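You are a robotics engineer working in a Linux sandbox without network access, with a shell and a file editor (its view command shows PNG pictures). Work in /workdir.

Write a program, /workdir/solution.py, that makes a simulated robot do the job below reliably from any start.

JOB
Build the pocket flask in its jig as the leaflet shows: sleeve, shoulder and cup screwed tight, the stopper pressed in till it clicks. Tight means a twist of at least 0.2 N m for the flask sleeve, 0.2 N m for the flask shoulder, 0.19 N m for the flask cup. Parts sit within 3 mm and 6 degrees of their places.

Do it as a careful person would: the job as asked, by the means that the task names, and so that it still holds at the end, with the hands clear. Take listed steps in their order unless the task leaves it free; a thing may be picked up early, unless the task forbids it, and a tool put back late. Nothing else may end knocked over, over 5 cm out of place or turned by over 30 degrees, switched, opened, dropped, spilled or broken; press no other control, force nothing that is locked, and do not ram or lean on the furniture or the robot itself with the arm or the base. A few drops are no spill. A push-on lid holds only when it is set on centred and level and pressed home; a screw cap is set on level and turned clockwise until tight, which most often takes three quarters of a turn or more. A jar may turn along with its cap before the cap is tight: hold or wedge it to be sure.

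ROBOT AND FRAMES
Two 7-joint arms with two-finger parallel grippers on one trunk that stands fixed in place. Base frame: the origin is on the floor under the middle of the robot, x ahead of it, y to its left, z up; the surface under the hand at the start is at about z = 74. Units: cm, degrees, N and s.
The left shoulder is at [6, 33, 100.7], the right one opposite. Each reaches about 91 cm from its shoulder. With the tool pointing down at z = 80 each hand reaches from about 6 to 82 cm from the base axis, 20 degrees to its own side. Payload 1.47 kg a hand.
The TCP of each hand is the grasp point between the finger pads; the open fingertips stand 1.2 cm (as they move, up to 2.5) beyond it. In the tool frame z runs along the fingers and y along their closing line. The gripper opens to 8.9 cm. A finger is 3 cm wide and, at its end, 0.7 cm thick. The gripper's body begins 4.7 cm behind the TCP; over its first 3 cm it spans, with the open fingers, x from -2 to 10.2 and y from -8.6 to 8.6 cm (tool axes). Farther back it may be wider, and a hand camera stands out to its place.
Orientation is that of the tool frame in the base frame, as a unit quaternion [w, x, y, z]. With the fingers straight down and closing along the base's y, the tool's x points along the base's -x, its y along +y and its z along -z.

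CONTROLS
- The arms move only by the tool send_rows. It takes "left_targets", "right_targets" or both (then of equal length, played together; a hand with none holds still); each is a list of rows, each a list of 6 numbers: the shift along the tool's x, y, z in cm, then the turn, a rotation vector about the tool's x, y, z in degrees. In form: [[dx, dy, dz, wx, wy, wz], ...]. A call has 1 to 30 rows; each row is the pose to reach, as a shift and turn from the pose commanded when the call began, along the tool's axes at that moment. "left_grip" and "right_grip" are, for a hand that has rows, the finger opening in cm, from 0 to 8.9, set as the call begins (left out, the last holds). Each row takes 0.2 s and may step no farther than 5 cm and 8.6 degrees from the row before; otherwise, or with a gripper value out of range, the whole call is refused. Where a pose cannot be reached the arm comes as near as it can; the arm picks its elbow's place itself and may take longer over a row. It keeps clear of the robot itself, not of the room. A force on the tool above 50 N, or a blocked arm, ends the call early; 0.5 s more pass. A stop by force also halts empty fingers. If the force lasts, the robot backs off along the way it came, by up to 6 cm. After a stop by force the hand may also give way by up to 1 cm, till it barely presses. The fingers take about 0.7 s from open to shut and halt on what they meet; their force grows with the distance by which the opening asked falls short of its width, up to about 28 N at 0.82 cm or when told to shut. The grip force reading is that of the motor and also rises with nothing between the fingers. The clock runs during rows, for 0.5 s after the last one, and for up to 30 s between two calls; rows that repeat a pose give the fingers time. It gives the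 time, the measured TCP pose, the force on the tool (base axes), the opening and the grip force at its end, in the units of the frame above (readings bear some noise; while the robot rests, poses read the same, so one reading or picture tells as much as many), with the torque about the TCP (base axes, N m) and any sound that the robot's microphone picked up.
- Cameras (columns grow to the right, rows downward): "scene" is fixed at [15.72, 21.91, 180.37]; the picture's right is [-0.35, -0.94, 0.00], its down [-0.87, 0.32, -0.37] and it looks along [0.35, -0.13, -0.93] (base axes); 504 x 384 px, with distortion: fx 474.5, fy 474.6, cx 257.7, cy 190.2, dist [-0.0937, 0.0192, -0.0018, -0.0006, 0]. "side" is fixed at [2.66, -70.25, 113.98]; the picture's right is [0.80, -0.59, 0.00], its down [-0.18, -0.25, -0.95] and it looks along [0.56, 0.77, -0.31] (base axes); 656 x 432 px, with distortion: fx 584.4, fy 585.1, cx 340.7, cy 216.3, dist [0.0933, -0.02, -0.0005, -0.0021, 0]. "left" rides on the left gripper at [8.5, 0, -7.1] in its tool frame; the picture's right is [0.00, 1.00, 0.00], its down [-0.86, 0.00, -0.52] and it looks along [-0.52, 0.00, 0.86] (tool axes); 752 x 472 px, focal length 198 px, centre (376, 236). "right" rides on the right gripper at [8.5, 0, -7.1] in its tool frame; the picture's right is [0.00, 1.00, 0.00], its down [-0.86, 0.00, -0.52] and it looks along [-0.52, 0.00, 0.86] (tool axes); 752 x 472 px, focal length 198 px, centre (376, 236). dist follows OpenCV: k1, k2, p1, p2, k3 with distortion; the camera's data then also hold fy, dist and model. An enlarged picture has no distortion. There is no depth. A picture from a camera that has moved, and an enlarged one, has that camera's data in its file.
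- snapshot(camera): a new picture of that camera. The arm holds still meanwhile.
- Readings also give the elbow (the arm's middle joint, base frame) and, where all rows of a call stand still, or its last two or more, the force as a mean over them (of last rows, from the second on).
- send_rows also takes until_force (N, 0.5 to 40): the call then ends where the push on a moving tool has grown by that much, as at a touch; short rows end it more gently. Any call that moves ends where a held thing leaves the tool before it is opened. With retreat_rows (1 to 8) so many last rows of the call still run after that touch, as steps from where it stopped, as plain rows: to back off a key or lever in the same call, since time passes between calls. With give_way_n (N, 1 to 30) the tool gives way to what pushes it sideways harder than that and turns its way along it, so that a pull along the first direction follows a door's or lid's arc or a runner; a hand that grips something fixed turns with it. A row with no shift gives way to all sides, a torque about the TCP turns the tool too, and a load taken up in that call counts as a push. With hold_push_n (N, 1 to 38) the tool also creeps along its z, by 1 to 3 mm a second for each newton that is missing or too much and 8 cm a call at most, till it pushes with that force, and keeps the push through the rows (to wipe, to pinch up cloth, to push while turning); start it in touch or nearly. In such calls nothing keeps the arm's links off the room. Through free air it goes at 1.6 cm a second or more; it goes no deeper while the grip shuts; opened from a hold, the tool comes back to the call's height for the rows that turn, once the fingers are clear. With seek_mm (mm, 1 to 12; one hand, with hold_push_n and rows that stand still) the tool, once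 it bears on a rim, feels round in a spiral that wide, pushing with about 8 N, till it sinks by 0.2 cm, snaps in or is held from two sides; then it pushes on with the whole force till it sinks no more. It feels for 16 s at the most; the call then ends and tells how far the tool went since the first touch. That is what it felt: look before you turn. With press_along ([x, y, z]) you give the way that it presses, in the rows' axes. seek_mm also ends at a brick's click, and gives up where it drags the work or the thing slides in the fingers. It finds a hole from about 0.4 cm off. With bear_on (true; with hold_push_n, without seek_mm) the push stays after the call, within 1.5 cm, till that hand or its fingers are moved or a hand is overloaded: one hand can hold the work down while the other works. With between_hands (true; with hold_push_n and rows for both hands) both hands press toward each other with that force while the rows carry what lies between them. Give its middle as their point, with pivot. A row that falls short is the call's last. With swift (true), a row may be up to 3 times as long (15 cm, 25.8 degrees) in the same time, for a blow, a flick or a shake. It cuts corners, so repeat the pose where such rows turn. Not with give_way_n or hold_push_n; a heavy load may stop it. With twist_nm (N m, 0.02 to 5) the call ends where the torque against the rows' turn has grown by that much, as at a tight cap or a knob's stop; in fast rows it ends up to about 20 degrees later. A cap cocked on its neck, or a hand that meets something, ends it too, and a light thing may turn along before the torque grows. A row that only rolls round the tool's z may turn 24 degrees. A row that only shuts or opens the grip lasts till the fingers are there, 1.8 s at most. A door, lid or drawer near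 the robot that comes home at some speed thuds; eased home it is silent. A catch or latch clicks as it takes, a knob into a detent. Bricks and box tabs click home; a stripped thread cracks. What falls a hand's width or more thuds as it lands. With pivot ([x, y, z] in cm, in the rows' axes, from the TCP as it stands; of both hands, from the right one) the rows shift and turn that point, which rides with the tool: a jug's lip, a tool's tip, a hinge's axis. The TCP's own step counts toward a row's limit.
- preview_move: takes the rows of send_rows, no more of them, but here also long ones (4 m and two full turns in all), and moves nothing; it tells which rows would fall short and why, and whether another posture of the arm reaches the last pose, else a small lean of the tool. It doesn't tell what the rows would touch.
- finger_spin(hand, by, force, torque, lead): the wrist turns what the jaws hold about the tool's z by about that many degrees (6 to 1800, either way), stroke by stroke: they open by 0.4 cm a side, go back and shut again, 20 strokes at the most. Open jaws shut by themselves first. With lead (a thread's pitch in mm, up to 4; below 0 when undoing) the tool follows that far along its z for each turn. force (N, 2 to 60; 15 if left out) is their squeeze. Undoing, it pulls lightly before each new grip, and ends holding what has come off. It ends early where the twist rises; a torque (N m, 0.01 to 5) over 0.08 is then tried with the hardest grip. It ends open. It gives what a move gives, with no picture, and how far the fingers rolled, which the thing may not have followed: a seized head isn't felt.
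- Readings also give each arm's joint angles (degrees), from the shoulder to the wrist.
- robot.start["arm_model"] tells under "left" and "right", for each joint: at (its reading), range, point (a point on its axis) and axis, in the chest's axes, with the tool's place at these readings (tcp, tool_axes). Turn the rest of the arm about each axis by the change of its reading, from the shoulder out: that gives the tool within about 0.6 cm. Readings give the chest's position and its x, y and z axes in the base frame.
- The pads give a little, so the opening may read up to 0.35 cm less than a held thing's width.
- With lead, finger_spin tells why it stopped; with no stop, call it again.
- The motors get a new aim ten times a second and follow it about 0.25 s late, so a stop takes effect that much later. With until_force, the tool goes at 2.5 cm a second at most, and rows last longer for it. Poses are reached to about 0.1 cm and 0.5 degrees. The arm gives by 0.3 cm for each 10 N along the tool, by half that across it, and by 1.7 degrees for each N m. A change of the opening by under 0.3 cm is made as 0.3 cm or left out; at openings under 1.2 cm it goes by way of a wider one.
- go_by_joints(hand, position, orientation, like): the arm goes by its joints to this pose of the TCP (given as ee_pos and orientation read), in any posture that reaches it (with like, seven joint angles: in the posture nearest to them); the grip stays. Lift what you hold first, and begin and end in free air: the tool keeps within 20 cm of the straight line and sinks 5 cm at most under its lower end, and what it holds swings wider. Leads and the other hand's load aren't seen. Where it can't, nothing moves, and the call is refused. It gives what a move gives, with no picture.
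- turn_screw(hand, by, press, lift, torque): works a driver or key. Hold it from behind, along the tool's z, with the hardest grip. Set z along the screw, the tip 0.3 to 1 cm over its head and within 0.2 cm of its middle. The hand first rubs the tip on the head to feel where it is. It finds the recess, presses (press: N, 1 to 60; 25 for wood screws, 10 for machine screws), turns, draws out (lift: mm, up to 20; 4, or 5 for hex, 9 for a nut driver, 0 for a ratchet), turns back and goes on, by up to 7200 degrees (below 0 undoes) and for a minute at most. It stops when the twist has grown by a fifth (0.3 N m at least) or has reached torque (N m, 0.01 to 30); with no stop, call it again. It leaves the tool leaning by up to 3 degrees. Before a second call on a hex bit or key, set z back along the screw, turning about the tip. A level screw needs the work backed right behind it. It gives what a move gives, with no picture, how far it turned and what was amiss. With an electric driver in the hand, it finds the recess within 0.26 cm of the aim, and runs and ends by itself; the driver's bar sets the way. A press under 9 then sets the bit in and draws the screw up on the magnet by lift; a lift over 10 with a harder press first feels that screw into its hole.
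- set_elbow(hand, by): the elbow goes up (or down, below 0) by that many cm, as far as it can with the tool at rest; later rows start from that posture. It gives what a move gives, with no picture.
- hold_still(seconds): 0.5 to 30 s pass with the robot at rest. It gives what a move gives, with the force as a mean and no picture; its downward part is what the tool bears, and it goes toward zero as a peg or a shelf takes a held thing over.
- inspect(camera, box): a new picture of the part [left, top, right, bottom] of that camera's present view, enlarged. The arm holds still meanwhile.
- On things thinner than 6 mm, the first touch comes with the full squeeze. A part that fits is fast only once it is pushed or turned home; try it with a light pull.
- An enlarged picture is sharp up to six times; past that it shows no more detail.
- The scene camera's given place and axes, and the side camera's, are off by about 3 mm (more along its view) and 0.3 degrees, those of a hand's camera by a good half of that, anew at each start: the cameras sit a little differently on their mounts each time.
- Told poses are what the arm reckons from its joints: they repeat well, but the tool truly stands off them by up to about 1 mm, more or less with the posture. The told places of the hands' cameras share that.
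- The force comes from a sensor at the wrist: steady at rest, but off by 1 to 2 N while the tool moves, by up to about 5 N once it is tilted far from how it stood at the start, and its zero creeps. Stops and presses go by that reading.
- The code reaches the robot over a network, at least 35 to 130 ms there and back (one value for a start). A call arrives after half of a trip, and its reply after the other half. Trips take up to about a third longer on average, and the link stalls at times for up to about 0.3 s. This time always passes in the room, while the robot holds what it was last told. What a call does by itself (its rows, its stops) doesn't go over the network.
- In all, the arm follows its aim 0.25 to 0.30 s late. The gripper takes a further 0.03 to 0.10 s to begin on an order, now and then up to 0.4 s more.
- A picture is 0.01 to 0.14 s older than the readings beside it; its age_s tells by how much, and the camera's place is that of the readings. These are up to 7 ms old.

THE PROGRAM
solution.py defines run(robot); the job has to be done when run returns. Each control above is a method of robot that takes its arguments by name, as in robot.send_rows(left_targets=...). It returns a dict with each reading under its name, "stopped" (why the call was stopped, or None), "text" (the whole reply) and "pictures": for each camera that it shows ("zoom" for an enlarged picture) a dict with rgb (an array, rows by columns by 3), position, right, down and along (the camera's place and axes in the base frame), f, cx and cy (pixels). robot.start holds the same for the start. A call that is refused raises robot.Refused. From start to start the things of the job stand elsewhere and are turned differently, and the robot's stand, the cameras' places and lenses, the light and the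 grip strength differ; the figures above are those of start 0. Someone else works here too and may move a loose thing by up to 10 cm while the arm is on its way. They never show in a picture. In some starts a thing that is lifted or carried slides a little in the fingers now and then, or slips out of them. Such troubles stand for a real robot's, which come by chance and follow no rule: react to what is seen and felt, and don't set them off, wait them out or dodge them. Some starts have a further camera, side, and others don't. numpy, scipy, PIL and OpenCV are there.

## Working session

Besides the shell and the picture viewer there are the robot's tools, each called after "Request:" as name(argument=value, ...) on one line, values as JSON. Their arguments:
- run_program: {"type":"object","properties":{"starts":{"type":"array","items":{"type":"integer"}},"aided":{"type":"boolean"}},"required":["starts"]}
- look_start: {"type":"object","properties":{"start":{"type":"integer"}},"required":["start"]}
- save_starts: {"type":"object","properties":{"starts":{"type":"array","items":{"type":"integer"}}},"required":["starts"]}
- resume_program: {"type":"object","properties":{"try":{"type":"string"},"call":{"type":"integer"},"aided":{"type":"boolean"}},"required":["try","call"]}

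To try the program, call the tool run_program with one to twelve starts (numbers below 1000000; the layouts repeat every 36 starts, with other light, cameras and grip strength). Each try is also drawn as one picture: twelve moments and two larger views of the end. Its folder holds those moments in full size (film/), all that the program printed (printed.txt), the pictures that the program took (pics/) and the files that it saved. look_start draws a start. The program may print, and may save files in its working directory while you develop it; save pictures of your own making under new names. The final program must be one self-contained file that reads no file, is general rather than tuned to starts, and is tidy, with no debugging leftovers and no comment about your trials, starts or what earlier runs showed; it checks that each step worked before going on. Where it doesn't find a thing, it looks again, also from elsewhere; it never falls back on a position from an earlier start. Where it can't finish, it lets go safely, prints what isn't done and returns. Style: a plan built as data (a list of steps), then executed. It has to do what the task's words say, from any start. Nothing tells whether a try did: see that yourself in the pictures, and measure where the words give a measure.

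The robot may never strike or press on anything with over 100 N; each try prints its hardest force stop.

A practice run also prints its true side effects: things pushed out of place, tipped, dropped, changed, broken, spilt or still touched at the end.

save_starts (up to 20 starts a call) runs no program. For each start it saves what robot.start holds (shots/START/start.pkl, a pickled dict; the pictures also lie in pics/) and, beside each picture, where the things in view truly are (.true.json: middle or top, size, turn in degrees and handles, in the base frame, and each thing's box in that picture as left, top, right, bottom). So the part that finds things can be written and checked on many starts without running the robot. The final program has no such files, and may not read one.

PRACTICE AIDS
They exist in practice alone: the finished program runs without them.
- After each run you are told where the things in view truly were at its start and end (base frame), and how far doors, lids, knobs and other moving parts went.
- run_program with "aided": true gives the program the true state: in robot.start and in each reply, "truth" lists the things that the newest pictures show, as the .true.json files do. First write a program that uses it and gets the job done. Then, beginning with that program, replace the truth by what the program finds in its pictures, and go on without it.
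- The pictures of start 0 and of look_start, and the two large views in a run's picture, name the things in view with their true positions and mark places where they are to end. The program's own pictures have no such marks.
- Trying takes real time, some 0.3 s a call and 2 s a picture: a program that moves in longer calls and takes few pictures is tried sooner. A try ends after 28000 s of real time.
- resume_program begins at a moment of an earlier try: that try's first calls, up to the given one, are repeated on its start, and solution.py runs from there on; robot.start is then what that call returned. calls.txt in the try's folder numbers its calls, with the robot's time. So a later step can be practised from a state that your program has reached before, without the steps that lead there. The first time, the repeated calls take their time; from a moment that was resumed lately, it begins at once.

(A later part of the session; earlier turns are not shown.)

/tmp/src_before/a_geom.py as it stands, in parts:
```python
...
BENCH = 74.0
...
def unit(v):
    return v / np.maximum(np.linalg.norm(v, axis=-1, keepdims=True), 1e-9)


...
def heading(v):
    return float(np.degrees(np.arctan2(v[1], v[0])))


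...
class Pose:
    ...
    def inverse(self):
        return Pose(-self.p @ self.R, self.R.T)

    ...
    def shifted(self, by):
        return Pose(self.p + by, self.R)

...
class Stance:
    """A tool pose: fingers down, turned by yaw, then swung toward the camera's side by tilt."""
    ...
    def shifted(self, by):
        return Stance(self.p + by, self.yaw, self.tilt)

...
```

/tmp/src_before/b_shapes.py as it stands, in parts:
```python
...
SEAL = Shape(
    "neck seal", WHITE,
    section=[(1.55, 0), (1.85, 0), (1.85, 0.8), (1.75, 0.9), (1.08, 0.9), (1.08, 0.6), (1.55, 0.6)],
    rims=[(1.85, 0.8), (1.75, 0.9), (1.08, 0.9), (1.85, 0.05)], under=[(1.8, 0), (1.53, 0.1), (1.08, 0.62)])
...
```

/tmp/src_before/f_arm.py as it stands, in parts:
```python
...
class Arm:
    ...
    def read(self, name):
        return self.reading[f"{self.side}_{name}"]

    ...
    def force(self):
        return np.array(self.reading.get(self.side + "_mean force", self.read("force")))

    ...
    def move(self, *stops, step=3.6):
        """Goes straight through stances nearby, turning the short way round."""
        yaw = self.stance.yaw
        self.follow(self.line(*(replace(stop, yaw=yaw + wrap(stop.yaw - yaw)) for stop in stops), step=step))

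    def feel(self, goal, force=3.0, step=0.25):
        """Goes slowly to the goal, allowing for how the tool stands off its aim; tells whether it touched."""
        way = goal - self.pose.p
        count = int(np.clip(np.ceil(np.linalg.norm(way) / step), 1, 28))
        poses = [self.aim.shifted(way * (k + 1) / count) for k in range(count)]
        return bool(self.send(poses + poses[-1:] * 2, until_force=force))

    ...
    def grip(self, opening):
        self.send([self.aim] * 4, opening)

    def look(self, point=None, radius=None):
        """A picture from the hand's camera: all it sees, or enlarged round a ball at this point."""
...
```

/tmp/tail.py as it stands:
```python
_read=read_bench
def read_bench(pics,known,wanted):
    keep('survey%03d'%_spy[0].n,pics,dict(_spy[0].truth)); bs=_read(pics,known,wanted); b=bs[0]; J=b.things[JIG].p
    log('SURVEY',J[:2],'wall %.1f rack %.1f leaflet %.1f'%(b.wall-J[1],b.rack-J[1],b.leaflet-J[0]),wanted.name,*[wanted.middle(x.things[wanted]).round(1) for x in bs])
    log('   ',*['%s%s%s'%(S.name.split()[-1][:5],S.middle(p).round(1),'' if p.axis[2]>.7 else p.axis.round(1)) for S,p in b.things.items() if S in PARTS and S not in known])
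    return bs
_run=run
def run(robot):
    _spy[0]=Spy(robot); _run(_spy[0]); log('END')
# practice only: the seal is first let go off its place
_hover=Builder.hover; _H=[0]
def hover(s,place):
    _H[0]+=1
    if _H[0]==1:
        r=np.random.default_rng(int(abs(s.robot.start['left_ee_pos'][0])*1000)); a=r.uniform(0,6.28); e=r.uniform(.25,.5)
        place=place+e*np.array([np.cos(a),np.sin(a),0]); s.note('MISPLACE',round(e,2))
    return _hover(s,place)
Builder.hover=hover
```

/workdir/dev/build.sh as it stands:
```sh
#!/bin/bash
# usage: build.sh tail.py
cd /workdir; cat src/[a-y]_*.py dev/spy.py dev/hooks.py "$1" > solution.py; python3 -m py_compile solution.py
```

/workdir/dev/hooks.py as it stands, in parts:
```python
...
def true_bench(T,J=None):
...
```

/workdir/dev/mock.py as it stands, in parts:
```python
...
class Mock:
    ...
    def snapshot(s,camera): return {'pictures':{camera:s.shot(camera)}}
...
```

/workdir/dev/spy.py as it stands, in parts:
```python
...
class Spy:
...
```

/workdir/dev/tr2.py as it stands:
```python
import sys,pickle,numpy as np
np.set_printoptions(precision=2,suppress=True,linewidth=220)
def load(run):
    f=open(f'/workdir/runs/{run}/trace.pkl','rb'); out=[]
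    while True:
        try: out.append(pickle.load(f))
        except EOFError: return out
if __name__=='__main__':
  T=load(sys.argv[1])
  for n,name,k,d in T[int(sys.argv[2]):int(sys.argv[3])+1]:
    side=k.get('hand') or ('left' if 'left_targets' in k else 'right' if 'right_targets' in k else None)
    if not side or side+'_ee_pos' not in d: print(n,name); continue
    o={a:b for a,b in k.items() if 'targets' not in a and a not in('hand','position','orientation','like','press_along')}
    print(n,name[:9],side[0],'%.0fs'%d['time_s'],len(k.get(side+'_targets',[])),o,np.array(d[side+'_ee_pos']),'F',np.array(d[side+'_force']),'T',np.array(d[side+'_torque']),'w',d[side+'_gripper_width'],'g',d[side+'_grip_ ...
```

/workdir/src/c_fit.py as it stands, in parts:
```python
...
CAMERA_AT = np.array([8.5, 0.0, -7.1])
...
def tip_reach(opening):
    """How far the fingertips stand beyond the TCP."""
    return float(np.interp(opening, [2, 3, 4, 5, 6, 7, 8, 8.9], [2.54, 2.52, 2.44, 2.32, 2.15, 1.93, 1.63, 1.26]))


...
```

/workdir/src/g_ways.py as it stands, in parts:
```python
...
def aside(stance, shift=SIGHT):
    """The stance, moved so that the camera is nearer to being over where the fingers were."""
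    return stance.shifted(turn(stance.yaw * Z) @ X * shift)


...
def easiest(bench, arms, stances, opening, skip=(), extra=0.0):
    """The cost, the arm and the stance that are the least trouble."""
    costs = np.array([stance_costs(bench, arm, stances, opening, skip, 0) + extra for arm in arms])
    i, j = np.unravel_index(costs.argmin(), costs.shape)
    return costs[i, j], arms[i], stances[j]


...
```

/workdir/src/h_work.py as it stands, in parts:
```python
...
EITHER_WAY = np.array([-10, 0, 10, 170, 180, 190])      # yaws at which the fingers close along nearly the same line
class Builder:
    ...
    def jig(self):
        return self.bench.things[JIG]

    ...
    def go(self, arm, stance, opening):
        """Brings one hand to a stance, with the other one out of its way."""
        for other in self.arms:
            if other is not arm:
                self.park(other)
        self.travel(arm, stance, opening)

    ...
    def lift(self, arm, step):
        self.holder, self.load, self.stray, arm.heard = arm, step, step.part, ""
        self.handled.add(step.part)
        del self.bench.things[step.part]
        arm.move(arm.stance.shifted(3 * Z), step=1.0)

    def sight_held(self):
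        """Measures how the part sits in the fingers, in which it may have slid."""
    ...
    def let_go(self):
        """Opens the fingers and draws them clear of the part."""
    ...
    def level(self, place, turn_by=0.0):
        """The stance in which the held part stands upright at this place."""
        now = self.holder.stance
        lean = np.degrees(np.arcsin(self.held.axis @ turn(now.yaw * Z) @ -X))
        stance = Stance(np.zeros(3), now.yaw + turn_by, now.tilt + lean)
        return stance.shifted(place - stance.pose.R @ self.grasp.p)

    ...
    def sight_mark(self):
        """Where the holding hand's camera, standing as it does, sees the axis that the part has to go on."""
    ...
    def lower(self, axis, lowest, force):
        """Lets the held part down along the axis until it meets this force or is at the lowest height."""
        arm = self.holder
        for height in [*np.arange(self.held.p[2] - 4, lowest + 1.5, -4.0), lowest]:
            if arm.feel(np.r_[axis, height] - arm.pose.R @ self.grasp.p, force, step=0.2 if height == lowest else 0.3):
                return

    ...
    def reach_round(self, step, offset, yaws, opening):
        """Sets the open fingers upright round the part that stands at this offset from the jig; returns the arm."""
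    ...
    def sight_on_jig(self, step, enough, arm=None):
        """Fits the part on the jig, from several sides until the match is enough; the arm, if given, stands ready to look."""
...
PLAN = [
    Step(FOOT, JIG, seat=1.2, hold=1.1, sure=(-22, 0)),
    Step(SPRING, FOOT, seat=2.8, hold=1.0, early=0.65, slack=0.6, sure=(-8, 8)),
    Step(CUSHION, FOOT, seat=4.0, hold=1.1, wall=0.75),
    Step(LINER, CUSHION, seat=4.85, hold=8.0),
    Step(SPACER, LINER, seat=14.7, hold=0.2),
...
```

```bash
cd /workdir; cat dev/res.py | head -40; echo ----; cat dev/e11.py | head -40; echo ----; cat dev/spy.py dev/hooks.py; grep -n "class Stance" -A28 src/a_geom.py
```

```text
# usage: res.py RUN  -> prints a preamble that lets a resumed program build a Builder
import sys
from tr2 import load
d=load(sys.argv[1])[0][3]
print('ARM_MODEL=%r'%d['arm_model'])
print('''
def resumed(robot,J,mounts,built):
    r=_spy[0]=Spy(robot); r.start=dict(robot.start); r.start['arm_model']=ARM_MODEL; r.start.setdefault('pictures',{})
    s=Builder(r); J=np.array(J,float); s.bench=Bench({JIG:Pose(J)},J[1]+54,J[1]-49,J[0]+21)
    for a,m in zip(s.arms,mounts): a.axis=J; a.mount=CAMERA_AT+m
    for st in PLAN[:built]: s.bench.things[st.part]=Pose(J+st.seat*Z); s.built.append(st.part)
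    return s
def tru(s,name,tag=''):
    s.robot.snapshot(camera='scene'); t=s.robot.truth[name]; s.note('T',tag,t['centre'],'tilt',t['tilt'],t['size'])
''')
----
ARM_MODEL={'left': {'at': [72.78, -36.84, -54.56, 126.43, -29.73, 78.58, -149.07], 'range': [[-175.0, 175.0], [-116.0, 118.0], [-175.0, 175.0], [-3.0, 181.0], [-175.0, 175.0], [-95.0, 178.0], [-175.0, 175.0]], 'point': [[6.0, 33.0, 0.0], [6.0, 33.0, 0.0], [0.8, 49.78, 23.45], [5.61, 48.72, 25.27], [37.55, 34.14, 25.17], [37.55, 34.14, 25.17], [44.09, 30.22, 15.49]], 'axis': [[0.0, 0.0, -1.0], [0.9552, 0.296, 0.0], [0.1775, -0.5727, -0.8003], [0.3609, 0.7945, -0.4885], [-0.8421, 0.5027, 0.1955], [0.5122, 0.8589, -0.0025], [-0.0008, 0.0034, 1.0]], 'slides': [False, False, False, False, False, False, False], 'tcp': [44.1, 30.17, 0.51], 'tool_axes': [[-1.0, -0.0021, -0.0008], [-0.0021, 1.0, -0.0034], [0.0008, -0.0034, -1.0]]}, 'right': {'at': [43.0, -7.89, -13.48, 110.67, -1.91, 76.98, -149.93], 'range': [[-175.0, 175.0], [-116.0, 118.0], [-175.0, 175.0], [-3.0, 181.0], [-175.0, 175.0], [-95.0, 178.0], [-175.0, 175.0]], 'point': [[6.0, -33.0, 0.0], [6.0, -33.0, 0.0], [3.06, -35.74, 29.02], [7.59, -33.19, 29.72], [38.11, -15.82, 29.58], [38.11, -15.82, 29.58], [44.69, -12.01, 19.88]], 'axis': [[0.0, 0.0, 1.0], [-0.6819, 0.7314, 0.0], [-0.1004, -0.0936, 0.9905], [-0.4943, 0.8687, 0.032], [0.8433, 0.4881, -0.2247], [-0.501, 0.8654, -0.0004], [0.0007, -0.0001, -1.0]], 'slides': [False, False, False, False, False, False, False], 'tcp': [44.7, -12.01, 4.9], 'tool_axes': [[-1.0, 0.0, -0.0007], [0.0, 1.0, -0.0001], [0.0007, -0.0001, -1.0]]}}

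def resumed(robot,J,mounts,built):
    r=_spy[0]=Spy(robot); r.start=dict(robot.start); r.start['arm_model']=ARM_MODEL; r.start.setdefault('pictures',{})
    s=Builder(r); J=np.array(J,float); s.bench=Bench({JIG:Pose(J)},J[1]+54,J[1]-49,J[0]+21)
    for a,m in zip(s.arms,mounts): a.axis=J; a.mount=CAMERA_AT+m
    for st in PLAN[:built]: s.bench.things[st.part]=Pose(J+st.seat*Z); s.built.append(st.part)
    return s
def tru(s,name,tag=''):
    s.robot.snapshot(camera='scene'); t=s.robot.truth[name]; s.note('T',tag,t['centre'],'tilt',t['tilt'],t['size'])

def run(robot):
    global SQUEEZE
    s=resumed(robot,[61.62,8.947,74],[np.zeros(3)]*2,6); arm=s.arms[0]; s.bench.flat=None
    for sq,hold in [(0.9,.2),(1.3,.2),(0.9,.2),(1.3,.2),(1.7,.2),(0.9,.1),(0.6,.2),(1.7,.2)]:
        SQUEEZE=sq; step=replace(PLAN[6],hold=hold)
        s.robot.snapshot(camera='scene'); c=s.robot.truth['neck seal']['centre']; s.bench.things[SEAL]=Pose(np.array([c[0],c[1],74.]))
        way=Way(0,step,arm,0,130,130,Pose(np.array([55.06,26.59,74.])))
        try:
            s.pick(way); arm.look(); t=s.robot.truth['neck seal']; s.note('SQ',sq,hold,'lifted',t['centre'],t['tilt'],t['size'],arm.pose.p)
            st=arm.stance; arm.move(st.shifted(6*Z)); arm.move(st.shifted(6*Z+6*X)); arm.move(st.shifted(6*Z),st); arm.look(); t=s.robot.truth['neck seal']; s.note('SQ moved',t['centre'],t['tilt'])
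            s.put_down(way)
        except Trouble as e: s.note('TROUBLE',e); s.holder=None
----
import pickle, time
np.set_printoptions(precision=3,suppress=True,linewidth=220)
def log(*a):
    with open('log.txt','a') as f: print(*a,file=f)
class Spy:
    def __init__(s,robot):
        s._r=robot; s.Refused=robot.Refused; s.start=robot.start; s.n=0; s.k=0; s.truth={}
        s._keep('start',{},robot.start)
    def _keep(s,name,k,r):
        d={a:b for a,b in r.items() if a!='pictures'}
        d['pictures']={c:{a:b for a,b in p.items() if a!='rgb'} for c,p in r.get('pictures',{}).items()}
        for t in r.get('truth') or []: s.truth[t['name']]=t
        with open('trace.pkl','ab') as f: pickle.dump((s.n,name,k,d),f)
    def __getattr__(s,name):
        def call(**k):
            r=getattr(s._r,name)(**k); s.n+=1; s._keep(name,k,r); return r
        return call
from PIL import Image
_refine=refine; _kept=[0]; _spy=[None]
def refine(pictures,shape,pose,slides,pivots=(),others=(),reach=0.14):
    f=_refine(pictures,shape,pose,slides,pivots,others,reach)
    import sys; who=sys._getframe(1).f_code.co_name
    if _spy[0] is not None and who!='_quiet' and not who.startswith(('find','<','survey','verify','closely')):
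        pic=pictures[0]; _kept[0]+=1; nm='k%03d_%03d_%s_%s'%(_kept[0],_spy[0].n,shape.name.replace(' ','_').replace("'",''),who)
        log('    fit',nm,'moved',f.pose.p-pose.p,'tilt %.1f yaw %.1f match %.2f'%(angle_between(f.pose.axis,pose.axis),heading(f.pose.R[:,0]),f.match))
        N=[(a.name,b.p,b.R) for a,b in [(shape,f.pose)]+list(others)]
        pickle.dump((pic.rgb if not getattr(pic,'_saved',None) else pic._saved,{k:(v if k!='tool' else (v.p,v.R)) for k,v in pic.__dict__.items() if k not in('rgb','_slopes')},N),open(nm+'.pkl','wb'))
        if not getattr(pic,'_saved',None): pic._saved=nm+'.pkl'
    return f
def _note(s,*a): log(' [%d %.0fs]'%(s.robot.n,max(x.reading['time_s'] for x in s.arms)),*a)
Builder.note=_note
def _peek(s,step,tag):
    if not s.robot.truth: return
    S=step.part; c=s.jig([0,0,step.seat+S.height/2]); rad=max(4,S.height/2+2)
    sc=s.robot.start['pictures'].get('side')
    if sc is None: s.robot.snapshot(camera='scene')
    else:
        d=c-sc['position']; z=d@sc['along']; x=d@sc['right']/z; y=d@sc['down']/z; r2=x*x+y*y; k=1+sc['dist'][0]*r2+sc['dist'][1]*r2*r2
        u=sc['cx']+sc['f']*x*k; v=sc['cy']+sc['f']*y*k; hh=max(36,sc['f']*rad/z); W,H=sc['rgb'].shape[1::-1]; hw=hh*W/H
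        u=np.clip(u,hw,W-hw); v=np.clip(v,hh,H-hh)
        z=s.robot.inspect(camera='side',box=[int(u-hw),int(v-hh),int(u+hw),int(v+hh)])['pictures']['zoom']
        Image.fromarray(z['rgb']).save('side_%03d_%s_%s.png'%(s.robot.n,S.name.split()[-1],tag))
    t=s.robot.truth[S.name if S is not LINER else 'slim glass liner']
    s.note('TRUTH',tag,S.name,t['centre'],t['yaw'],'tilt',t['tilt'],t['foot_top_z'])
Builder.peek=_peek
def tpose(S,t):
    c=np.array(t['centre'])
    if S is RING: return Pose(np.r_[c[:2]+[0,1.05],75.95],turn(t['yaw']*Z))
    if t['tilt']>45:
        R=turn((t['yaw']+90*(S is LINER))*Z)@turn(90*Y); return Pose(np.r_[c[:2],74+S.radius]-R[:,2]*S.height/2,R)
    return Pose(np.r_[c[:2],t['foot_top_z'][0]],turn((t['yaw']+30*(S is FOOT))*Z))
def true_bench(T,J=None):
    T['glass liner']=T['slim glass liner']
    if J is None: J=np.r_[np.array(T['carrying ring']['centre'][:2])+[-6.05,24.6],74]
    th={JIG:Pose(J),STAND:Pose(J+[5,16.3,0])}
    for st in PLAN: th[st.part]=tpose(st.part,T[st.part.name])
    m=np.ones(CELLS.shape[:2],np.uint8); d=CELLS-J
    for x0,x1,y0,y1 in((-5.7,5.7,-5.7,5.7),(1,9,12.3,20.3),(2,10,-30,-12),(21,60,-10,32)): m[(d[...,0]>x0)&(d[...,0]<x1)&(d[...,1]>y0)&(d[...,1]<y1)]=0
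    f=(ndimage.distance_transform_edt(m)*CELL).astype(np.float32)
    return Bench(th,J[1]+54,J[1]-49,J[0]+21,J[0]-24,f)
def keep(name,pics,extra=None):
    pickle.dump(([{k:(v if k!='tool' else (v.p,v.R)) for k,v in p.__dict__.items() if k!='_slopes'} for p in pics],extra),open(name+'.pkl','wb'))
97:class Stance:
98-    """A tool pose: fingers down, turned by yaw, then swung toward the camera's side by tilt."""
99-    p: np.ndarray
100-    yaw: float
101-    tilt: float = 0.0
102-
103-    @cached_property
104-    def pose(self):
105-        return Pose(self.p, turn(self.yaw * Z) @ np.diag([-1.0, 1.0, -1.0]) @ turn(self.tilt * Y))
106-
107-    def shifted(self, by):
108-        return Stance(self.p + by, self.yaw, self.tilt)
109-
110-    def at_height(self, z):
111-        return self.shifted((z - self.p[2]) * Z)
112-
113-
```

```bash
cd /workdir; cat dev/ed.py; cat > dev/res2.py <<'P'
# usage: res2.py RUN CALL -> preamble that lets a resumed program build a Builder as it was
import sys,glob,pickle,numpy as np
from tr2 import load
run,call=sys.argv[1],int(sys.argv[2]); T=load(run)
truth={}
for n,name,k,d in T[:call+1]:
    for t in d.get('truth') or []: truth[t['name']]={a:t[a] for a in('centre','yaw','tilt','foot_top_z')}
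fs=sorted(glob.glob(f'/workdir/runs/{run}/k*jig_calibrate.pkl'))[:4]; cal={}
for side,pair in(('right',fs[:2]),('left',fs[2:])):
    A=[];b=[]
    for f in pair:
        _,pic,N=pickle.load(open(f,'rb')); A.append(np.c_[[1,0,0],[0,1,0],-pic['tool'][1]]); b.append(N[0][1]-[0,0,74]); R=N[0][2]
    x=np.linalg.lstsq(np.vstack(A),np.concatenate(b),rcond=None)[0]; cal[side]=x.round(4).tolist()
print('ARM_MODEL=%r\nTRUTH=%r\nCAL=%r'%(T[0][3]['arm_model'],truth,cal))
print('''
def resumed(robot,built):
    r=_spy[0]=Spy(robot); r.start=dict(robot.start); r.start['arm_model']=ARM_MODEL; r.start.setdefault('pictures',{})
    s=Builder(r); J=np.r_[CAL['left'][:2],74]; s.bench=true_bench(dict(TRUTH),J); s.trusted=True; s.surveys=1
    s.arms[0].outermost=s.bench.wall-13.5
    for a in s.arms: a.axis=np.r_[CAL[a.side][:2],74]; a.mount=CAMERA_AT+CAL[a.side][2:]
    for st in PLAN[:built]: s.bench.things[st.part]=Pose(J+st.seat*Z); s.built.append(st.part)
    return s
def tru(s,name,tag=''):
    s.robot.snapshot(camera='scene'); t=s.robot.truth[name]; s.note('T',tag,(np.array(t['centre'])-s.jig.p).round(1),'tilt',t['tilt']); return t
''')
P
cd dev; python3 res2.py 032_start269 193 | sed -n 3p; sed -n 185,200p ../runs/032_start269/calls.txt | cut -c1-120; grep -n "def find_askew" -A16 ../src/c_fit.py; grep -n "def on_jig" -A8 ../src/d_bench.py;  grep -n "def top" -A8 ../src/d_bench.py
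```

```text
def sub(p,*pairs):
    p='/workdir/src/'+p; s=open(p).read()
    for a,b in pairs:
        assert s.count(a)==1,(p,s.count(a),a)
        s=s.replace(a,b)
    open(p,'w').write(s)
def between(p,a,b,new):
    p='/workdir/src/'+p; s=open(p).read(); i=s.index(a); j=s.index(b,i) if b else len(s)
    open(p,'w').write(s[:i]+new+s[j:])
CAL={'right': [56.3797, -0.9624, 0.0788, -0.0579, -0.2265], 'left': [56.4323, -1.0047, -0.1664, -0.1586, 0.3759]}
185 475.0 s inspect
186 475.1 s inspect
187 477.2 s send_rows
188 479.0 s send_rows
189 480.6 s send_rows
190 482.2 s send_rows
191 483.6 s send_rows
192 483.6 s inspect
193 494.2 s inspect
194 496.6 s send_rows
195 498.1 s send_rows
196 500.3 s send_rows
197 502.1 s send_rows
198 503.0 s send_rows
199 504.4 s send_rows
200 506.6 s send_rows
155:def find_askew(picture, shape, pose, others=(), reach=1.5):
156-    """Fits a shape that is near a pose, but may lean or stand higher or lower."""
157-    leans = np.concatenate([lean * compass(count) for lean, count in ((0, 1), (8, 8), (16, 8), (24, 12), (34, 16), (44, 16))])
158-    guess, _ = search(picture, shape, pose, grid((X, reach, 0.15), (Y, reach, 0.15), (Z, 0.8, 0.2)), leans, 0.17, others)
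159-    return refine([picture], shape, guess, [X, Y, Z], [5 * X, 5 * Y, 3 * Z], others)
160-
161-
162-def find_facing(picture, shape, pose, others=()):
163-    """Turns the pose of the foot or the ring about its axis until its hexagon or its loop fits."""
164-    key, reach, give = (FOOT_HEXAGON, 30, 0.1) if shape is FOOT else (RING_LOOP, 180, 0.02)
165-    guess, _ = search(picture, key, pose, grid((Z, 0.15, 0.05)), span(reach, 1)[:, None] * pose.axis, 0.05, others)
166-    return Pose(pose.p, refine([picture], key, guess, give * np.eye(3), [3 * pose.axis], others, reach=0.08).pose.R)
167-
168-
169-def find_lying(picture, shape, pose, either_way, others=()):
170-    """Fits a long shape that lies near a pose, perhaps with one end propped up."""
171-    side = unit(np.cross(pose.axis, Z))
60:    def on_jig(self, shape):
61-        return {shape, JIG} <= self.things.keys() and np.linalg.norm((self.things[shape].p - self.things[JIG].p)[:2]) < 3.5
62-
63-    def having(self, things):
64-        """The bench as it would be with these things at these poses."""
65-        return replace(self, things={**self.things, **things})
66-
67-    def without(self, part):
68-        return replace(self, things={shape: pose for shape, pose in self.things.items() if shape is not part})
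57:    def top(self):
58-        return max(shape.top(self.things[shape]) for shape in self.stack)
59-
60-    def on_jig(self, shape):
61-        return {shape, JIG} <= self.things.keys() and np.linalg.norm((self.things[shape].p - self.things[JIG].p)[:2]) < 3.5
62-
63-    def having(self, things):
64-        """The bench as it would be with these things at these poses."""
65-        return replace(self, things={**self.things, **things})
```

```bash
cd /workdir/dev; cat > x4.py <<'P'

def coax(self, step, lean=45):
    part, pose = step.part, self.bench.things[step.part]
    home = self.jig([0, 0, step.seat + 0.1])
    stances = [Stance(home, heading(pose.axis) + yaw, tilt) for yaw in EITHER_WAY for tilt in (-lean, lean)]
    stances = [s.shifted(-s.pose.R @ [-1.5 * np.sign(s.tilt), 0, tip_reach(0)]) for s in stances]
    cost, arm, stance = easiest(self.bench, self.arms, stances, 0, self.bench.stack)
    stance, hole = stance.shifted(arm.axis - self.jig.p), pose([0, 0, part.height]) - home
    self.note('coax',arm.side,round(cost,1),stance.yaw,stance.tilt,hole)
    self.go(arm, stance.shifted(hole + 3 * Z), 0)
    t=arm.feel(stance.p + hole - 0.3 * Z, force=3); self.note('in',t,arm.pose.p-stance.p,arm.force,arm.opening); shot(self,arm)
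    t=arm.feel(stance.p, force=4, step=0.15); self.note('home',t,arm.pose.p-stance.p,arm.force); shot(self,arm)
    arm.move(arm.stance.shifted(4 * Z), step=1.0)
    return arm
def shot(s,arm):
    p=arm.look(s.jig([0,0,17.5]),4); Image.fromarray(p.rgb).save('w_%03d.png'%s.robot.n)
def run(robot):
    s=resumed(robot,6); step=PLAN[6]; rng=np.random.default_rng(SEED)
    for cycle in range(CYCLES):
        t=tru(s,'neck seal','cycle %d'%cycle)
        for k in range(3):
            if t['tilt']<3: break
            fit=s.sight_on_jig(step,0.7); s.bench.things[SEAL]=fit.pose
            coax(s,step); t=tru(s,'neck seal','coaxed')
        if t['tilt']>=3: return
        s.bench.things[SEAL]=Pose(s.jig([0,0,step.seat]))
        arm=s.reach_round(step,step.seat*Z,range(0,360,10),5.3); s.grasp=arm.pose.inverse@Pose(arm.axis+step.seat*Z)
        arm.grip(2.3); s.note('grip',arm.opening,arm.read('grip_force'))
        try:
            s.lift(arm,step); s.note('lifted',arm.opening,arm.read('grip_force'),arm.force); tru(s,'neck seal','lifted')
            arm.move(aside(arm.stance)); s.sight_held(); axis=s.sight_mark(); a=rng.uniform(0,6.28); e=rng.uniform(.15,.6)
            place=np.r_[axis+e*np.array([np.cos(a),np.sin(a)]),BENCH+step.seat+step.early]; s.note('MISPLACE',round(e,2))
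            arm.move(s.level(place+.7*Z)); s.lower(place[:2],place[2],3); s.let_go()
        except Trouble as e: s.note('TROUBLE',e); s.holder=None; arm.grip(5.3); arm.move(arm.stance.shifted(2*Z))
P
(python3 res2.py 032_start269 193; echo SEED=1; echo CYCLES=4; cat x4.py) > /tmp/tail.py; cd ..; dev/build.sh /tmp/tail.py
```

```text
(no output)
```

Request:
resume_program(try="032_start269", call=193, aided=true)

```text
start 269: the program ran to its end; ended at 585 s after 31 calls; force stops 0; side effects: none; picture: runs/033_start269/film.png
truly, at the start (base frame, cm): flask foot middle [49.6, -14.3, 75.6], turned 80.0 degrees; foot spring middle [58.6, -43.0, 74.8], turned -60.0 degrees; liner cushion middle [71.3, 17.5, 75.1], turned 143.0 degrees; slim glass liner middle [52.1, 12.3, 80.2], turned -33.0 degrees; spacer ring middle [57.2, 34.2, 74.6], turned 2.0 degrees; neck seal middle [41.6, 8.7, 74.4], turned -158.0 degrees; carrying ring middle [62.4, -25.5, 76.3], turned -90.0 degrees; inner beaker middle [51.7, -25.3, 75.3], turned 76.0 degrees; flask sleeve middle [41.0, 24.3, 76.9], turned 58.0 degrees; flask shoulder middle [40.9, -7.5, 76.0], turned -104.0 degrees; flask stopper middle [70.8, 9.3, 75.3], turned 62.0 degrees; flask cup middle [43.2, -37.4, 76.0], turned -11.0 degrees; temperature probe middle [37.7, -51.4, 74.7], turned 0.0 degrees; temperature probe middle [45.7, -51.4, 74.7], turned 0.0 degrees; temperature probe middle [41.7, -52.6, 74.7], turned 0.0 degrees
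truly, at the end (base frame, cm): flask foot middle [56.5, -1.0, 76.8], turned 90.0 degrees; foot spring middle [56.5, -1.0, 77.6], turned -65.0 degrees; liner cushion middle [56.5, -1.0, 79.1], turned 143.0 degrees; slim glass liner middle [56.6, -1.0, 85.1], turned -32.0 degrees; spacer ring middle [56.5, -1.0, 89.3], turned 8.0 degrees; neck seal middle [55.9, -1.3, 91.3], turned -149.0 degrees; carrying ring middle [62.4, -25.5, 76.3], turned -90.0 degrees; inner beaker middle [51.7, -25.3, 75.3], turned 76.0 degrees; flask sleeve middle [56.5, -1.0, 84.1], turned 91.0 degrees; flask shoulder middle [40.9, -7.5, 76.0], turned -104.0 degrees; flask stopper middle [70.8, 9.3, 75.3], turned 62.0 degrees; flask cup middle [43.2, -37.4, 76.0], turned -11.0 degrees; temperature probe middle [45.7, -51.4, 74.7], turned 0.0 degrees; test flask middle [64.5, -55.0, 83.9], turned -90.0 degrees; temperature probe middle [53.7, -51.4, 74.7], turned 0.0 degrees; temperature probe middle [49.7, -52.6, 74.7], turned 0.0 degrees
```

```bash
cd /workdir; grep -v '    fit' runs/033_start269/log.txt | cut -c1-170; python3 - <<'P'
import glob,cv2,numpy as np
fs=sorted(glob.glob('/workdir/runs/033_start269/w_*.png'))[:6]
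ims=[cv2.resize(cv2.imread(f)[:,126:626],(400,378)) for f in fs]
while len(ims)%3: ims.append(ims[0]*0)
cv2.imwrite('/workdir/m.png',np.vstack([np.hstack(ims[i:i+3]) for i in range(0,len(ims),3)]))
P
```

```text
 [1 494s] T cycle 0 [-0.5 -0.2 17.4] tilt 35
 [3 498s] check [-0.614 -0.148  0.144] 35.1 -4.3 0.93
 [3 498s] coax left 0.0 -146.41309411250072 45 [-1.088 -0.355  0.78 ]
 [6 519s] in False [-1.11  -0.298  0.493] [-0.43  0.56  0.03] 0.0
 [8 521s] home True [-0.75  -0.318  0.433] [-1.   0.4  2.2]
 [11 523s] T coaxed [-0.5 -0.3 17.3] tilt 40
 [13 528s] check [-0.589 -0.184  0.137] 39.5 -5.5 0.91
 [13 528s] coax left 0.0 -144.00148890371503 45 [-1.103 -0.435  0.732]
 [16 550s] in False [-1.117 -0.453  0.443] [-0.31  0.53  0.21] 0.0
 [18 552s] home True [-0.587 -0.303  0.483] [-1.   0.2  2.5]
 [21 554s] T coaxed [-0.5 -0.3 17.3] tilt 42
 [23 560s] check [-0.611 -0.194  0.101] 41.7 -6.0 0.92
 [23 560s] coax left 0.0 -143.6751401282361 45 [-1.148 -0.46   0.673]
 [26 581s] in False [-1.16  -0.5    0.363] [-0.17  0.53  0.4 ] 0.0
 [28 583s] home True [-0.72  -0.39   0.423] [-0.7  0.1  2.6]
 [31 585s] T coaxed [-0.5 -0.3 17.3] tilt 39
```

View /workdir/m.png

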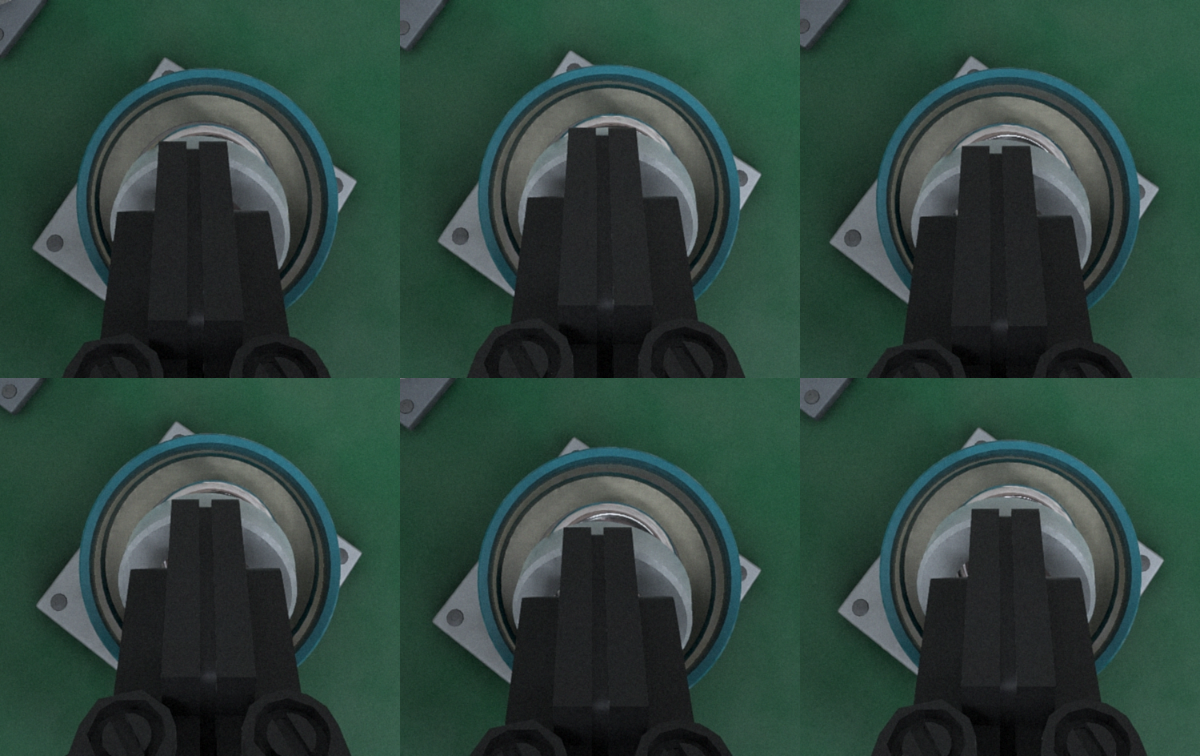

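```bash
cd /workdir/dev; python3 - <<'P'
s=open('x4.py').read()
a=s.index("    t=arm.feel(stance.p + hole"); b=s.index("    arm.move(arm.stance.shifted(4")
s=s[:a]+"""    for way in (np.r_[hole[:2]*.8, 0.7], 0.7*Z, 0*Z):
        t=arm.feel(stance.p + way, force=3, step=0.2); self.note('to',t,arm.pose.p-stance.p,arm.force); shot(self,arm)
"""+s[b:]
open('x4.py','w').write(s)
P
(python3 res2.py 032_start269 193; echo SEED=1; echo CYCLES=4; cat x4.py) > /tmp/tail.py; cd ..; dev/build.sh /tmp/tail.py; cat > dev/ws.py <<'P'
import glob,cv2,sys,numpy as np
fs=sorted(glob.glob(f'/workdir/runs/{sys.argv[1]}/w_*.png'))[int(sys.argv[2]):int(sys.argv[3])]
ims=[cv2.putText(cv2.resize(cv2.imread(f)[:,126:626],(330,312)),f[-7:-4],(4,16),0,.5,(0,255,255),1) for f in fs]
while len(ims)%3: ims.append(ims[0]*0)
cv2.imwrite('/workdir/m.png',np.vstack([np.hstack(ims[i:i+3]) for i in range(0,len(ims),3)]))
P
```

```text
(no output)
```

Request:
resume_program(try="032_start269", call=193, aided=true)

```text
start 269: the program ran to its end; ended at 587 s after 37 calls; force stops 0; side effects: none; picture: runs/034_start269/film.png
truly, at the start (base frame, cm): flask foot middle [49.6, -14.3, 75.6], turned 80.0 degrees; foot spring middle [58.6, -43.0, 74.8], turned -60.0 degrees; liner cushion middle [71.3, 17.5, 75.1], turned 143.0 degrees; slim glass liner middle [52.1, 12.3, 80.2], turned -33.0 degrees; spacer ring middle [57.2, 34.2, 74.6], turned 2.0 degrees; neck seal middle [41.6, 8.7, 74.4], turned -158.0 degrees; carrying ring middle [62.4, -25.5, 76.3], turned -90.0 degrees; inner beaker middle [51.7, -25.3, 75.3], turned 76.0 degrees; flask sleeve middle [41.0, 24.3, 76.9], turned 58.0 degrees; flask shoulder middle [40.9, -7.5, 76.0], turned -104.0 degrees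; flask stopper middle [70.8, 9.3, 75.3], turned 62.0 degrees; flask cup middle [43.2, -37.4, 76.0], turned -11.0 degrees; temperature probe middle [37.7, -51.4, 74.7], turned 0.0 degrees; temperature probe middle [45.7, -51.4, 74.7], turned 0.0 degrees; temperature probe middle [41.7, -52.6, 74.7], turned 0.0 degrees
truly, at the end (base frame, cm): flask foot middle [56.5, -1.0, 76.8], turned 89.0 degrees; slim glass liner middle [56.5, -0.9, 85.1], turned -33.0 degrees; spacer ring middle [56.5, -1.0, 89.3], turned 9.0 degrees; neck seal middle [56.2, -1.1, 91.5], turned -155.0 degrees; carrying ring middle [62.4, -25.5, 76.3], turned -90.0 degrees; inner beaker middle [51.7, -25.3, 75.3], turned 76.0 degrees; flask sleeve middle [56.5, -1.0, 84.1], turned 90.0 degrees; flask shoulder middle [40.9, -7.5, 76.0], turned -104.0 degrees; flask stopper middle [70.8, 9.3, 75.3], turned 62.0 degrees; flask cup middle [43.2, -37.4, 76.0], turned -11.0 degrees; temperature probe middle [45.7, -51.4, 74.7], turned 0.0 degrees; test flask middle [64.5, -55.0, 83.9], turned -90.0 degrees; temperature probe middle [53.7, -51.4, 74.7], turned 0.0 degrees; temperature probe middle [49.7, -52.6, 74.7], turned 0.0 degrees; temperature probe middle [41.7, -52.6, 74.7], turned 0.0 degrees; temperature probe middle [37.7, -51.4, 74.7], turned 0.0 degrees
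```

```bash
cd /workdir; grep -v '    fit' runs/034_start269/log.txt | cut -c1-150
```

```text
 [1 494s] T cycle 0 [-0.5 -0.2 17.4] tilt 35
 [3 498s] check [-0.619 -0.152  0.132] 35.1 -4.3 0.93
 [3 498s] coax left 0.0 -146.51317805898236 45 [-1.094 -0.358  0.768]
 [6 518s] to False [-0.909 -0.36   0.703] [-0.21  0.66  0.21]
 [8 520s] to False [0.021 0.01  0.763] [-0.82  0.07  2.47]
 [10 522s] to True [ 0.001 -0.04   0.693] [-0.6  0.3  0.9]
 [13 524s] T coaxed [-0.5 -0.2 17.3] tilt 38
 [15 529s] check [-0.545 -0.149  0.141] 37.7 -4.9 0.93
 [15 529s] coax left 0.0 -144.03704126725106 45 [-1.04  -0.389  0.753]
 [18 549s] to False [-0.827 -0.293  0.733] [-0.38  0.52  0.22]
 [20 551s] to False [ 0.033 -0.053  0.703] [-0.77  0.37  1.85]
 [22 553s] to True [-0.067 -0.033  0.383] [-0.6  0.6  1.1]
 [25 555s] T coaxed [-0.2 -0.2 17.5] tilt 19
 [27 560s] check [-0.261 -0.137  0.266] 18.9 -2.0 0.93
 [27 560s] coax left 0.0 -145.26721659333904 45 [-0.5   -0.303  1.018]
 [30 581s] to False [-0.398 -0.326  0.743] [-0.16  0.51  0.26]
 [32 583s] to False [ 0.022 -0.026  0.653] [-0.17  0.58  0.14]
 [34 585s] to True [-0.038  0.034  0.423] [-0.3  0.4  0.7]
 [37 587s] T coaxed [-0.2 -0.1 17.5] tilt 17
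```

```bash
cd /workdir; python3 dev/ws.py 034_start269 0 9
```

```text
(no output)
```

View /workdir/m.png

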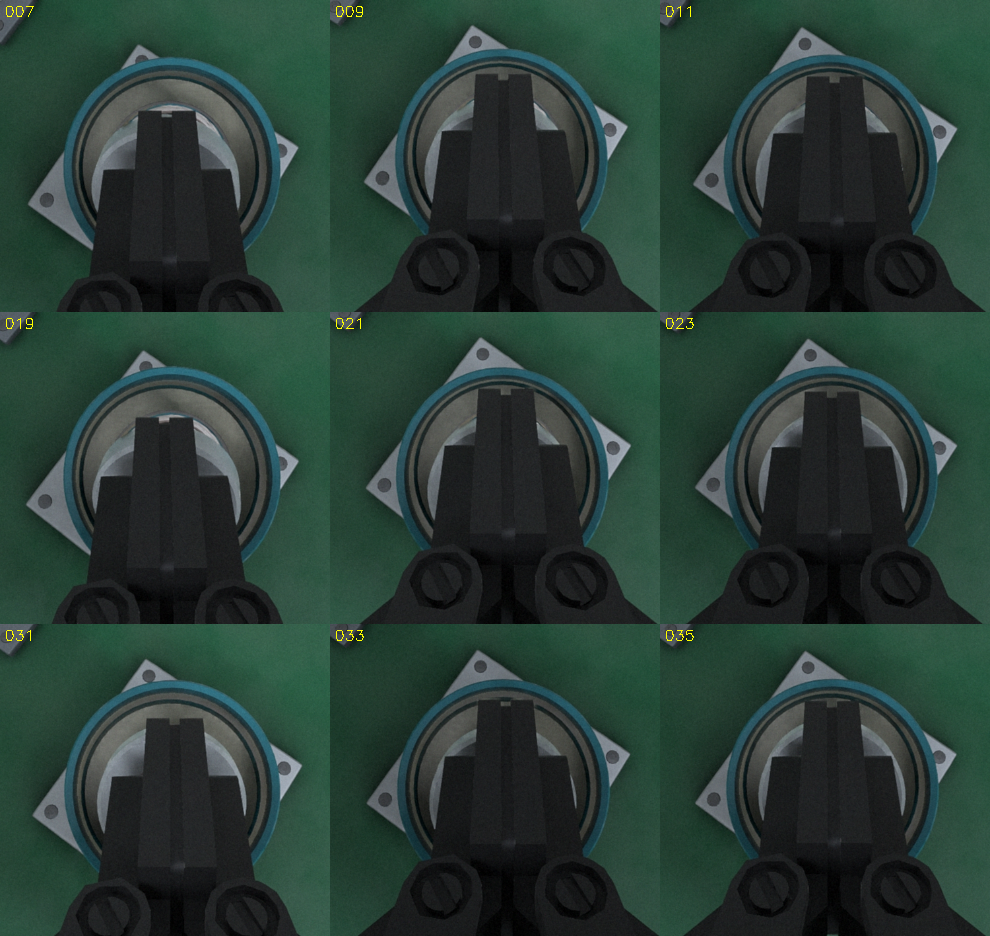

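```bash
cd /workdir/dev; python3 - <<'P'
s=open('x4.py').read()
a=s.index("def coax"); b=s.index("def shot")
s=s[:a]+'''def coax(self, step, lean=25):
    part, pose = step.part, self.bench.things[step.part]
    home = self.jig([0, 0, step.seat + 0.7]); low=unit(pose.axis*[1,1,0])
    stances = [Stance(home, heading(low) + 180*(tilt>0)+yaw, tilt) for yaw in (0,) for tilt in (-lean, lean)]
    stances = [s.shifted(-s.pose.R @ [-1.5 * np.sign(s.tilt), 0, tip_reach(0)]) for s in stances]
    cost, arm, stance = easiest(self.bench, self.arms, stances, 0, self.bench.stack)
    stance, hole = stance.shifted(arm.axis - self.jig.p), (pose([0, 0, part.height]) - home)*[1,1,0]
    self.note('coax',arm.side,round(cost,1),stance.yaw,stance.tilt,hole)
    self.go(arm, stance.shifted(hole -.3*low + 3 * Z), 0)
    for way in (hole-.3*low, -.5*low, -1.2*low):
        t=arm.feel(stance.p + way, force=4, step=0.2); d=arm.pose.p-stance.p; self.note('to',t,round(d@low,2),round(d[2],2),round(arm.force@low,1),arm.force[2]); shot(self,arm)
    arm.move(arm.stance.shifted(4 * Z), step=1.0)
    return arm
'''+s[b:]
s=s.replace("p=arm.look(s.jig([0,0,17.5]),4); Image.fromarray(p.rgb).save('w_%03d.png'%s.robot.n)","pass")
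open('x4.py','w').write(s)
P
(python3 res2.py 032_start269 193; echo SEED=1; echo CYCLES=5; cat x4.py) > /tmp/tail.py; cd ..; dev/build.sh /tmp/tail.py
```

```text
(no output)
```

Request:
resume_program(try="032_start269", call=193, aided=true)

```text
start 269: the program ran to its end; ended at 655 s after 72 calls; force stops 0; side effects: none; picture: runs/035_start269/film.png
truly, at the start (base frame, cm): flask foot middle [49.6, -14.3, 75.6], turned 80.0 degrees; foot spring middle [58.6, -43.0, 74.8], turned -60.0 degrees; liner cushion middle [71.3, 17.5, 75.1], turned 143.0 degrees; slim glass liner middle [52.1, 12.3, 80.2], turned -33.0 degrees; spacer ring middle [57.2, 34.2, 74.6], turned 2.0 degrees; neck seal middle [41.6, 8.7, 74.4], turned -158.0 degrees; carrying ring middle [62.4, -25.5, 76.3], turned -90.0 degrees; inner beaker middle [51.7, -25.3, 75.3], turned 76.0 degrees; flask sleeve middle [41.0, 24.3, 76.9], turned 58.0 degrees; flask shoulder middle [40.9, -7.5, 76.0], turned -104.0 degrees; flask stopper middle [70.8, 9.3, 75.3], turned 62.0 degrees; flask cup middle [43.2, -37.4, 76.0], turned -11.0 degrees; temperature probe middle [37.7, -51.4, 74.7], turned 0.0 degrees; temperature probe middle [45.7, -51.4, 74.7], turned 0.0 degrees; temperature probe middle [41.7, -52.6, 74.7], turned 0.0 degrees
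truly, at the end (base frame, cm): flask foot middle [56.5, -1.0, 76.8], turned 90.0 degrees; slim glass liner middle [56.5, -1.0, 85.1], turned -39.0 degrees; spacer ring middle [56.5, -1.0, 89.3], turned 6.0 degrees; neck seal middle [56.5, -1.0, 91.2], turned -159.0 degrees; carrying ring middle [62.4, -25.5, 76.3], turned -90.0 degrees; inner beaker middle [51.7, -25.3, 75.3], turned 76.0 degrees; flask sleeve middle [56.5, -1.0, 84.1], turned 92.0 degrees; flask shoulder middle [40.9, -7.5, 76.0], turned -104.0 degrees; flask stopper middle [70.8, 9.3, 75.3], turned 62.0 degrees; flask cup middle [43.2, -37.4, 76.0], turned -11.0 degrees; temperature probe middle [45.7, -51.4, 74.7], turned 0.0 degrees; test flask middle [64.5, -55.0, 83.9], turned -90.0 degrees; temperature probe middle [53.7, -51.4, 74.7], turned 0.0 degrees; temperature probe middle [49.7, -52.6, 74.7], turned 0.0 degrees; temperature probe middle [41.7, -52.6, 74.7], turned 0.0 degrees; temperature probe middle [37.7, -51.4, 74.7], turned 0.0 degrees
```

```bash
cd /workdir; grep -v '    fit' runs/035_start269/log.txt | cut -c1-150
```

```text
 [1 494s] T cycle 0 [-0.5 -0.2 17.4] tilt 35
 [3 498s] check [-0.617 -0.148  0.149] 35.1 -4.3 0.93
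 [3 498s] coax left 0.1 -156.36139393023416 -25 [-1.092 -0.355  0.   ]
 [6 518s] to False 0.82 -0.03 0.4 -0.29
 [7 521s] to False -0.46 -0.01 0.7 0.22
 [8 523s] to False -1.23 0.07 0.5 -0.04
 [10 524s] T coaxed [-0.5 -0.2 17.4] tilt 30
 [12 529s] check [-0.58  -0.166  0.148] 30.1 -3.3 0.96
 [12 529s] coax left 0.3 -160.47642660996476 -25 [-1.006 -0.317  0.   ]
 [15 550s] to False 0.72 0.06 0.5 -0.13
 [16 552s] to False -0.49 -0.11 0.6 0.26
 [17 554s] to False -1.18 0.08 0.6 0.26
 [19 556s] T coaxed [-0.2 -0.2 17.5] tilt 17
 [21 561s] check [-0.301 -0.136  0.307] 16.6 -1.7 0.94
 [21 561s] coax left 0.0 -150.39583333258463 -25 [-0.524 -0.264  0.   ]
 [24 581s] to False 0.26 0.04 0.2 -0.1
 [25 583s] to False -0.52 -0.06 0.1 -0.02
 [26 584s] to False -1.17 0.05 0.3 0.99
 [28 586s] T coaxed [ 0.2  0.  17.2] tilt 0
 [33 601s] grip 3.68 27.3
 [34 602s] lifted 3.12 20.1 [-0.25  0.49 -0.97]
 [35 602s] T lifted [ 0.1  0.  19.8] tilt 1
 [36 603s] TROUBLE stopped in row 2 (left hand): the held thing left the tool; the commanded pose is now the measured one
 [39 606s] T cycle 1 [-0.  -0.1 17.2] tilt 0
 [43 613s] grip 3.68 27.9
 [44 615s] TROUBLE stopped in row 5 (left hand): the held thing left the tool; the commanded pose is now the measured one
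 [47 618s] T cycle 2 [-0.   0.  17.2] tilt 0
 [51 626s] grip 3.68 27.9
 [52 627s] lifted 3.08 19.2 [-0.41  0.45 -0.92]
 [53 627s] T lifted [ 0.1 -0.1 19.8] tilt 1
 [54 628s] TROUBLE stopped in row 1 (left hand): the held thing left the tool; the commanded pose is now the measured one
 [57 631s] T cycle 3 [ 0.1  0.  17.2] tilt 0
 [61 638s] grip 3.68 27.8
 [62 640s] TROUBLE stopped in row 5 (left hand): the held thing left the tool; the commanded pose is now the measured one
 [65 643s] T cycle 4 [ 0.1  0.  17.2] tilt 0
 [69 650s] grip 3.68 27.3
 [70 652s] TROUBLE stopped in row 5 (left hand): the held thing left the tool; the commanded pose is now the measured one
```

```bash
cd /workdir/dev; python3 - <<'P'
s=open('x4.py').read()
s=s.replace("for way in (hole-.3*low, -.5*low, -1.2*low):","for way in [hole-.3*low]+[k*low for k in (.4,0,-.3,-.6,-.9,-1.2)]:")
s=s.replace("def shot(s,arm):\n    pass","""def shot(s,arm):
    p=arm.look(s.jig([0,0,17.5]),4); Image.fromarray(p.rgb).save('w_%03d.png'%s.robot.n); t=s.robot.truth['neck seal']; s.note('      T',(np.array(t['centre'])-s.jig.p).round(1),'tilt',t['tilt'],t['size'])""")
s=s.replace("range(3)","range(TRY)")
open('x4.py','w').write(s)
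P
(python3 res2.py 032_start269 193; echo SEED=1; echo CYCLES=1; echo TRY=1; cat x4.py) > /tmp/tail.py; cd ..; dev/build.sh /tmp/tail.py
```

```text
(no output)
```

Request:
resume_program(try="032_start269", call=193, aided=true)

```text
start 269: the program ran to its end; ended at 551 s after 31 calls; force stops 0; side effects: none; picture: runs/036_start269/film.png
truly, at the start (base frame, cm): flask foot middle [49.6, -14.3, 75.6], turned 80.0 degrees; foot spring middle [58.6, -43.0, 74.8], turned -60.0 degrees; liner cushion middle [71.3, 17.5, 75.1], turned 143.0 degrees; slim glass liner middle [52.1, 12.3, 80.2], turned -33.0 degrees; spacer ring middle [57.2, 34.2, 74.6], turned 2.0 degrees; neck seal middle [41.6, 8.7, 74.4], turned -158.0 degrees; carrying ring middle [62.4, -25.5, 76.3], turned -90.0 degrees; inner beaker middle [51.7, -25.3, 75.3], turned 76.0 degrees; flask sleeve middle [41.0, 24.3, 76.9], turned 58.0 degrees; flask shoulder middle [40.9, -7.5, 76.0], turned -104.0 degrees; flask stopper middle [70.8, 9.3, 75.3], turned 62.0 degrees; flask cup middle [43.2, -37.4, 76.0], turned -11.0 degrees; temperature probe middle [37.7, -51.4, 74.7], turned 0.0 degrees; temperature probe middle [45.7, -51.4, 74.7], turned 0.0 degrees; temperature probe middle [41.7, -52.6, 74.7], turned 0.0 degrees
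truly, at the end (base frame, cm): flask foot middle [56.5, -1.0, 76.8], turned 89.0 degrees; slim glass liner middle [56.5, -1.2, 85.1], turned -37.0 degrees; spacer ring middle [56.5, -1.0, 89.3], turned 5.0 degrees; neck seal middle [56.5, -1.2, 91.2], turned -157.0 degrees; carrying ring middle [62.4, -25.5, 76.3], turned -90.0 degrees; inner beaker middle [51.7, -25.3, 75.3], turned 76.0 degrees; flask sleeve middle [56.5, -1.0, 84.1], turned 91.0 degrees; flask shoulder middle [40.9, -7.5, 76.0], turned -104.0 degrees; flask stopper middle [70.8, 9.3, 75.3], turned 62.0 degrees; flask cup middle [43.2, -37.4, 76.0], turned -11.0 degrees; temperature probe middle [45.7, -51.4, 74.7], turned 0.0 degrees; test flask middle [64.5, -55.0, 83.9], turned -90.0 degrees; leaflet middle [88.5, 1.3, 87.3], turned -96.0 degrees; temperature probe middle [53.7, -51.4, 74.7], turned 0.0 degrees; temperature probe middle [49.7, -52.6, 74.7], turned 0.0 degrees; temperature probe middle [41.7, -52.6, 74.7], turned 0.0 degrees
```

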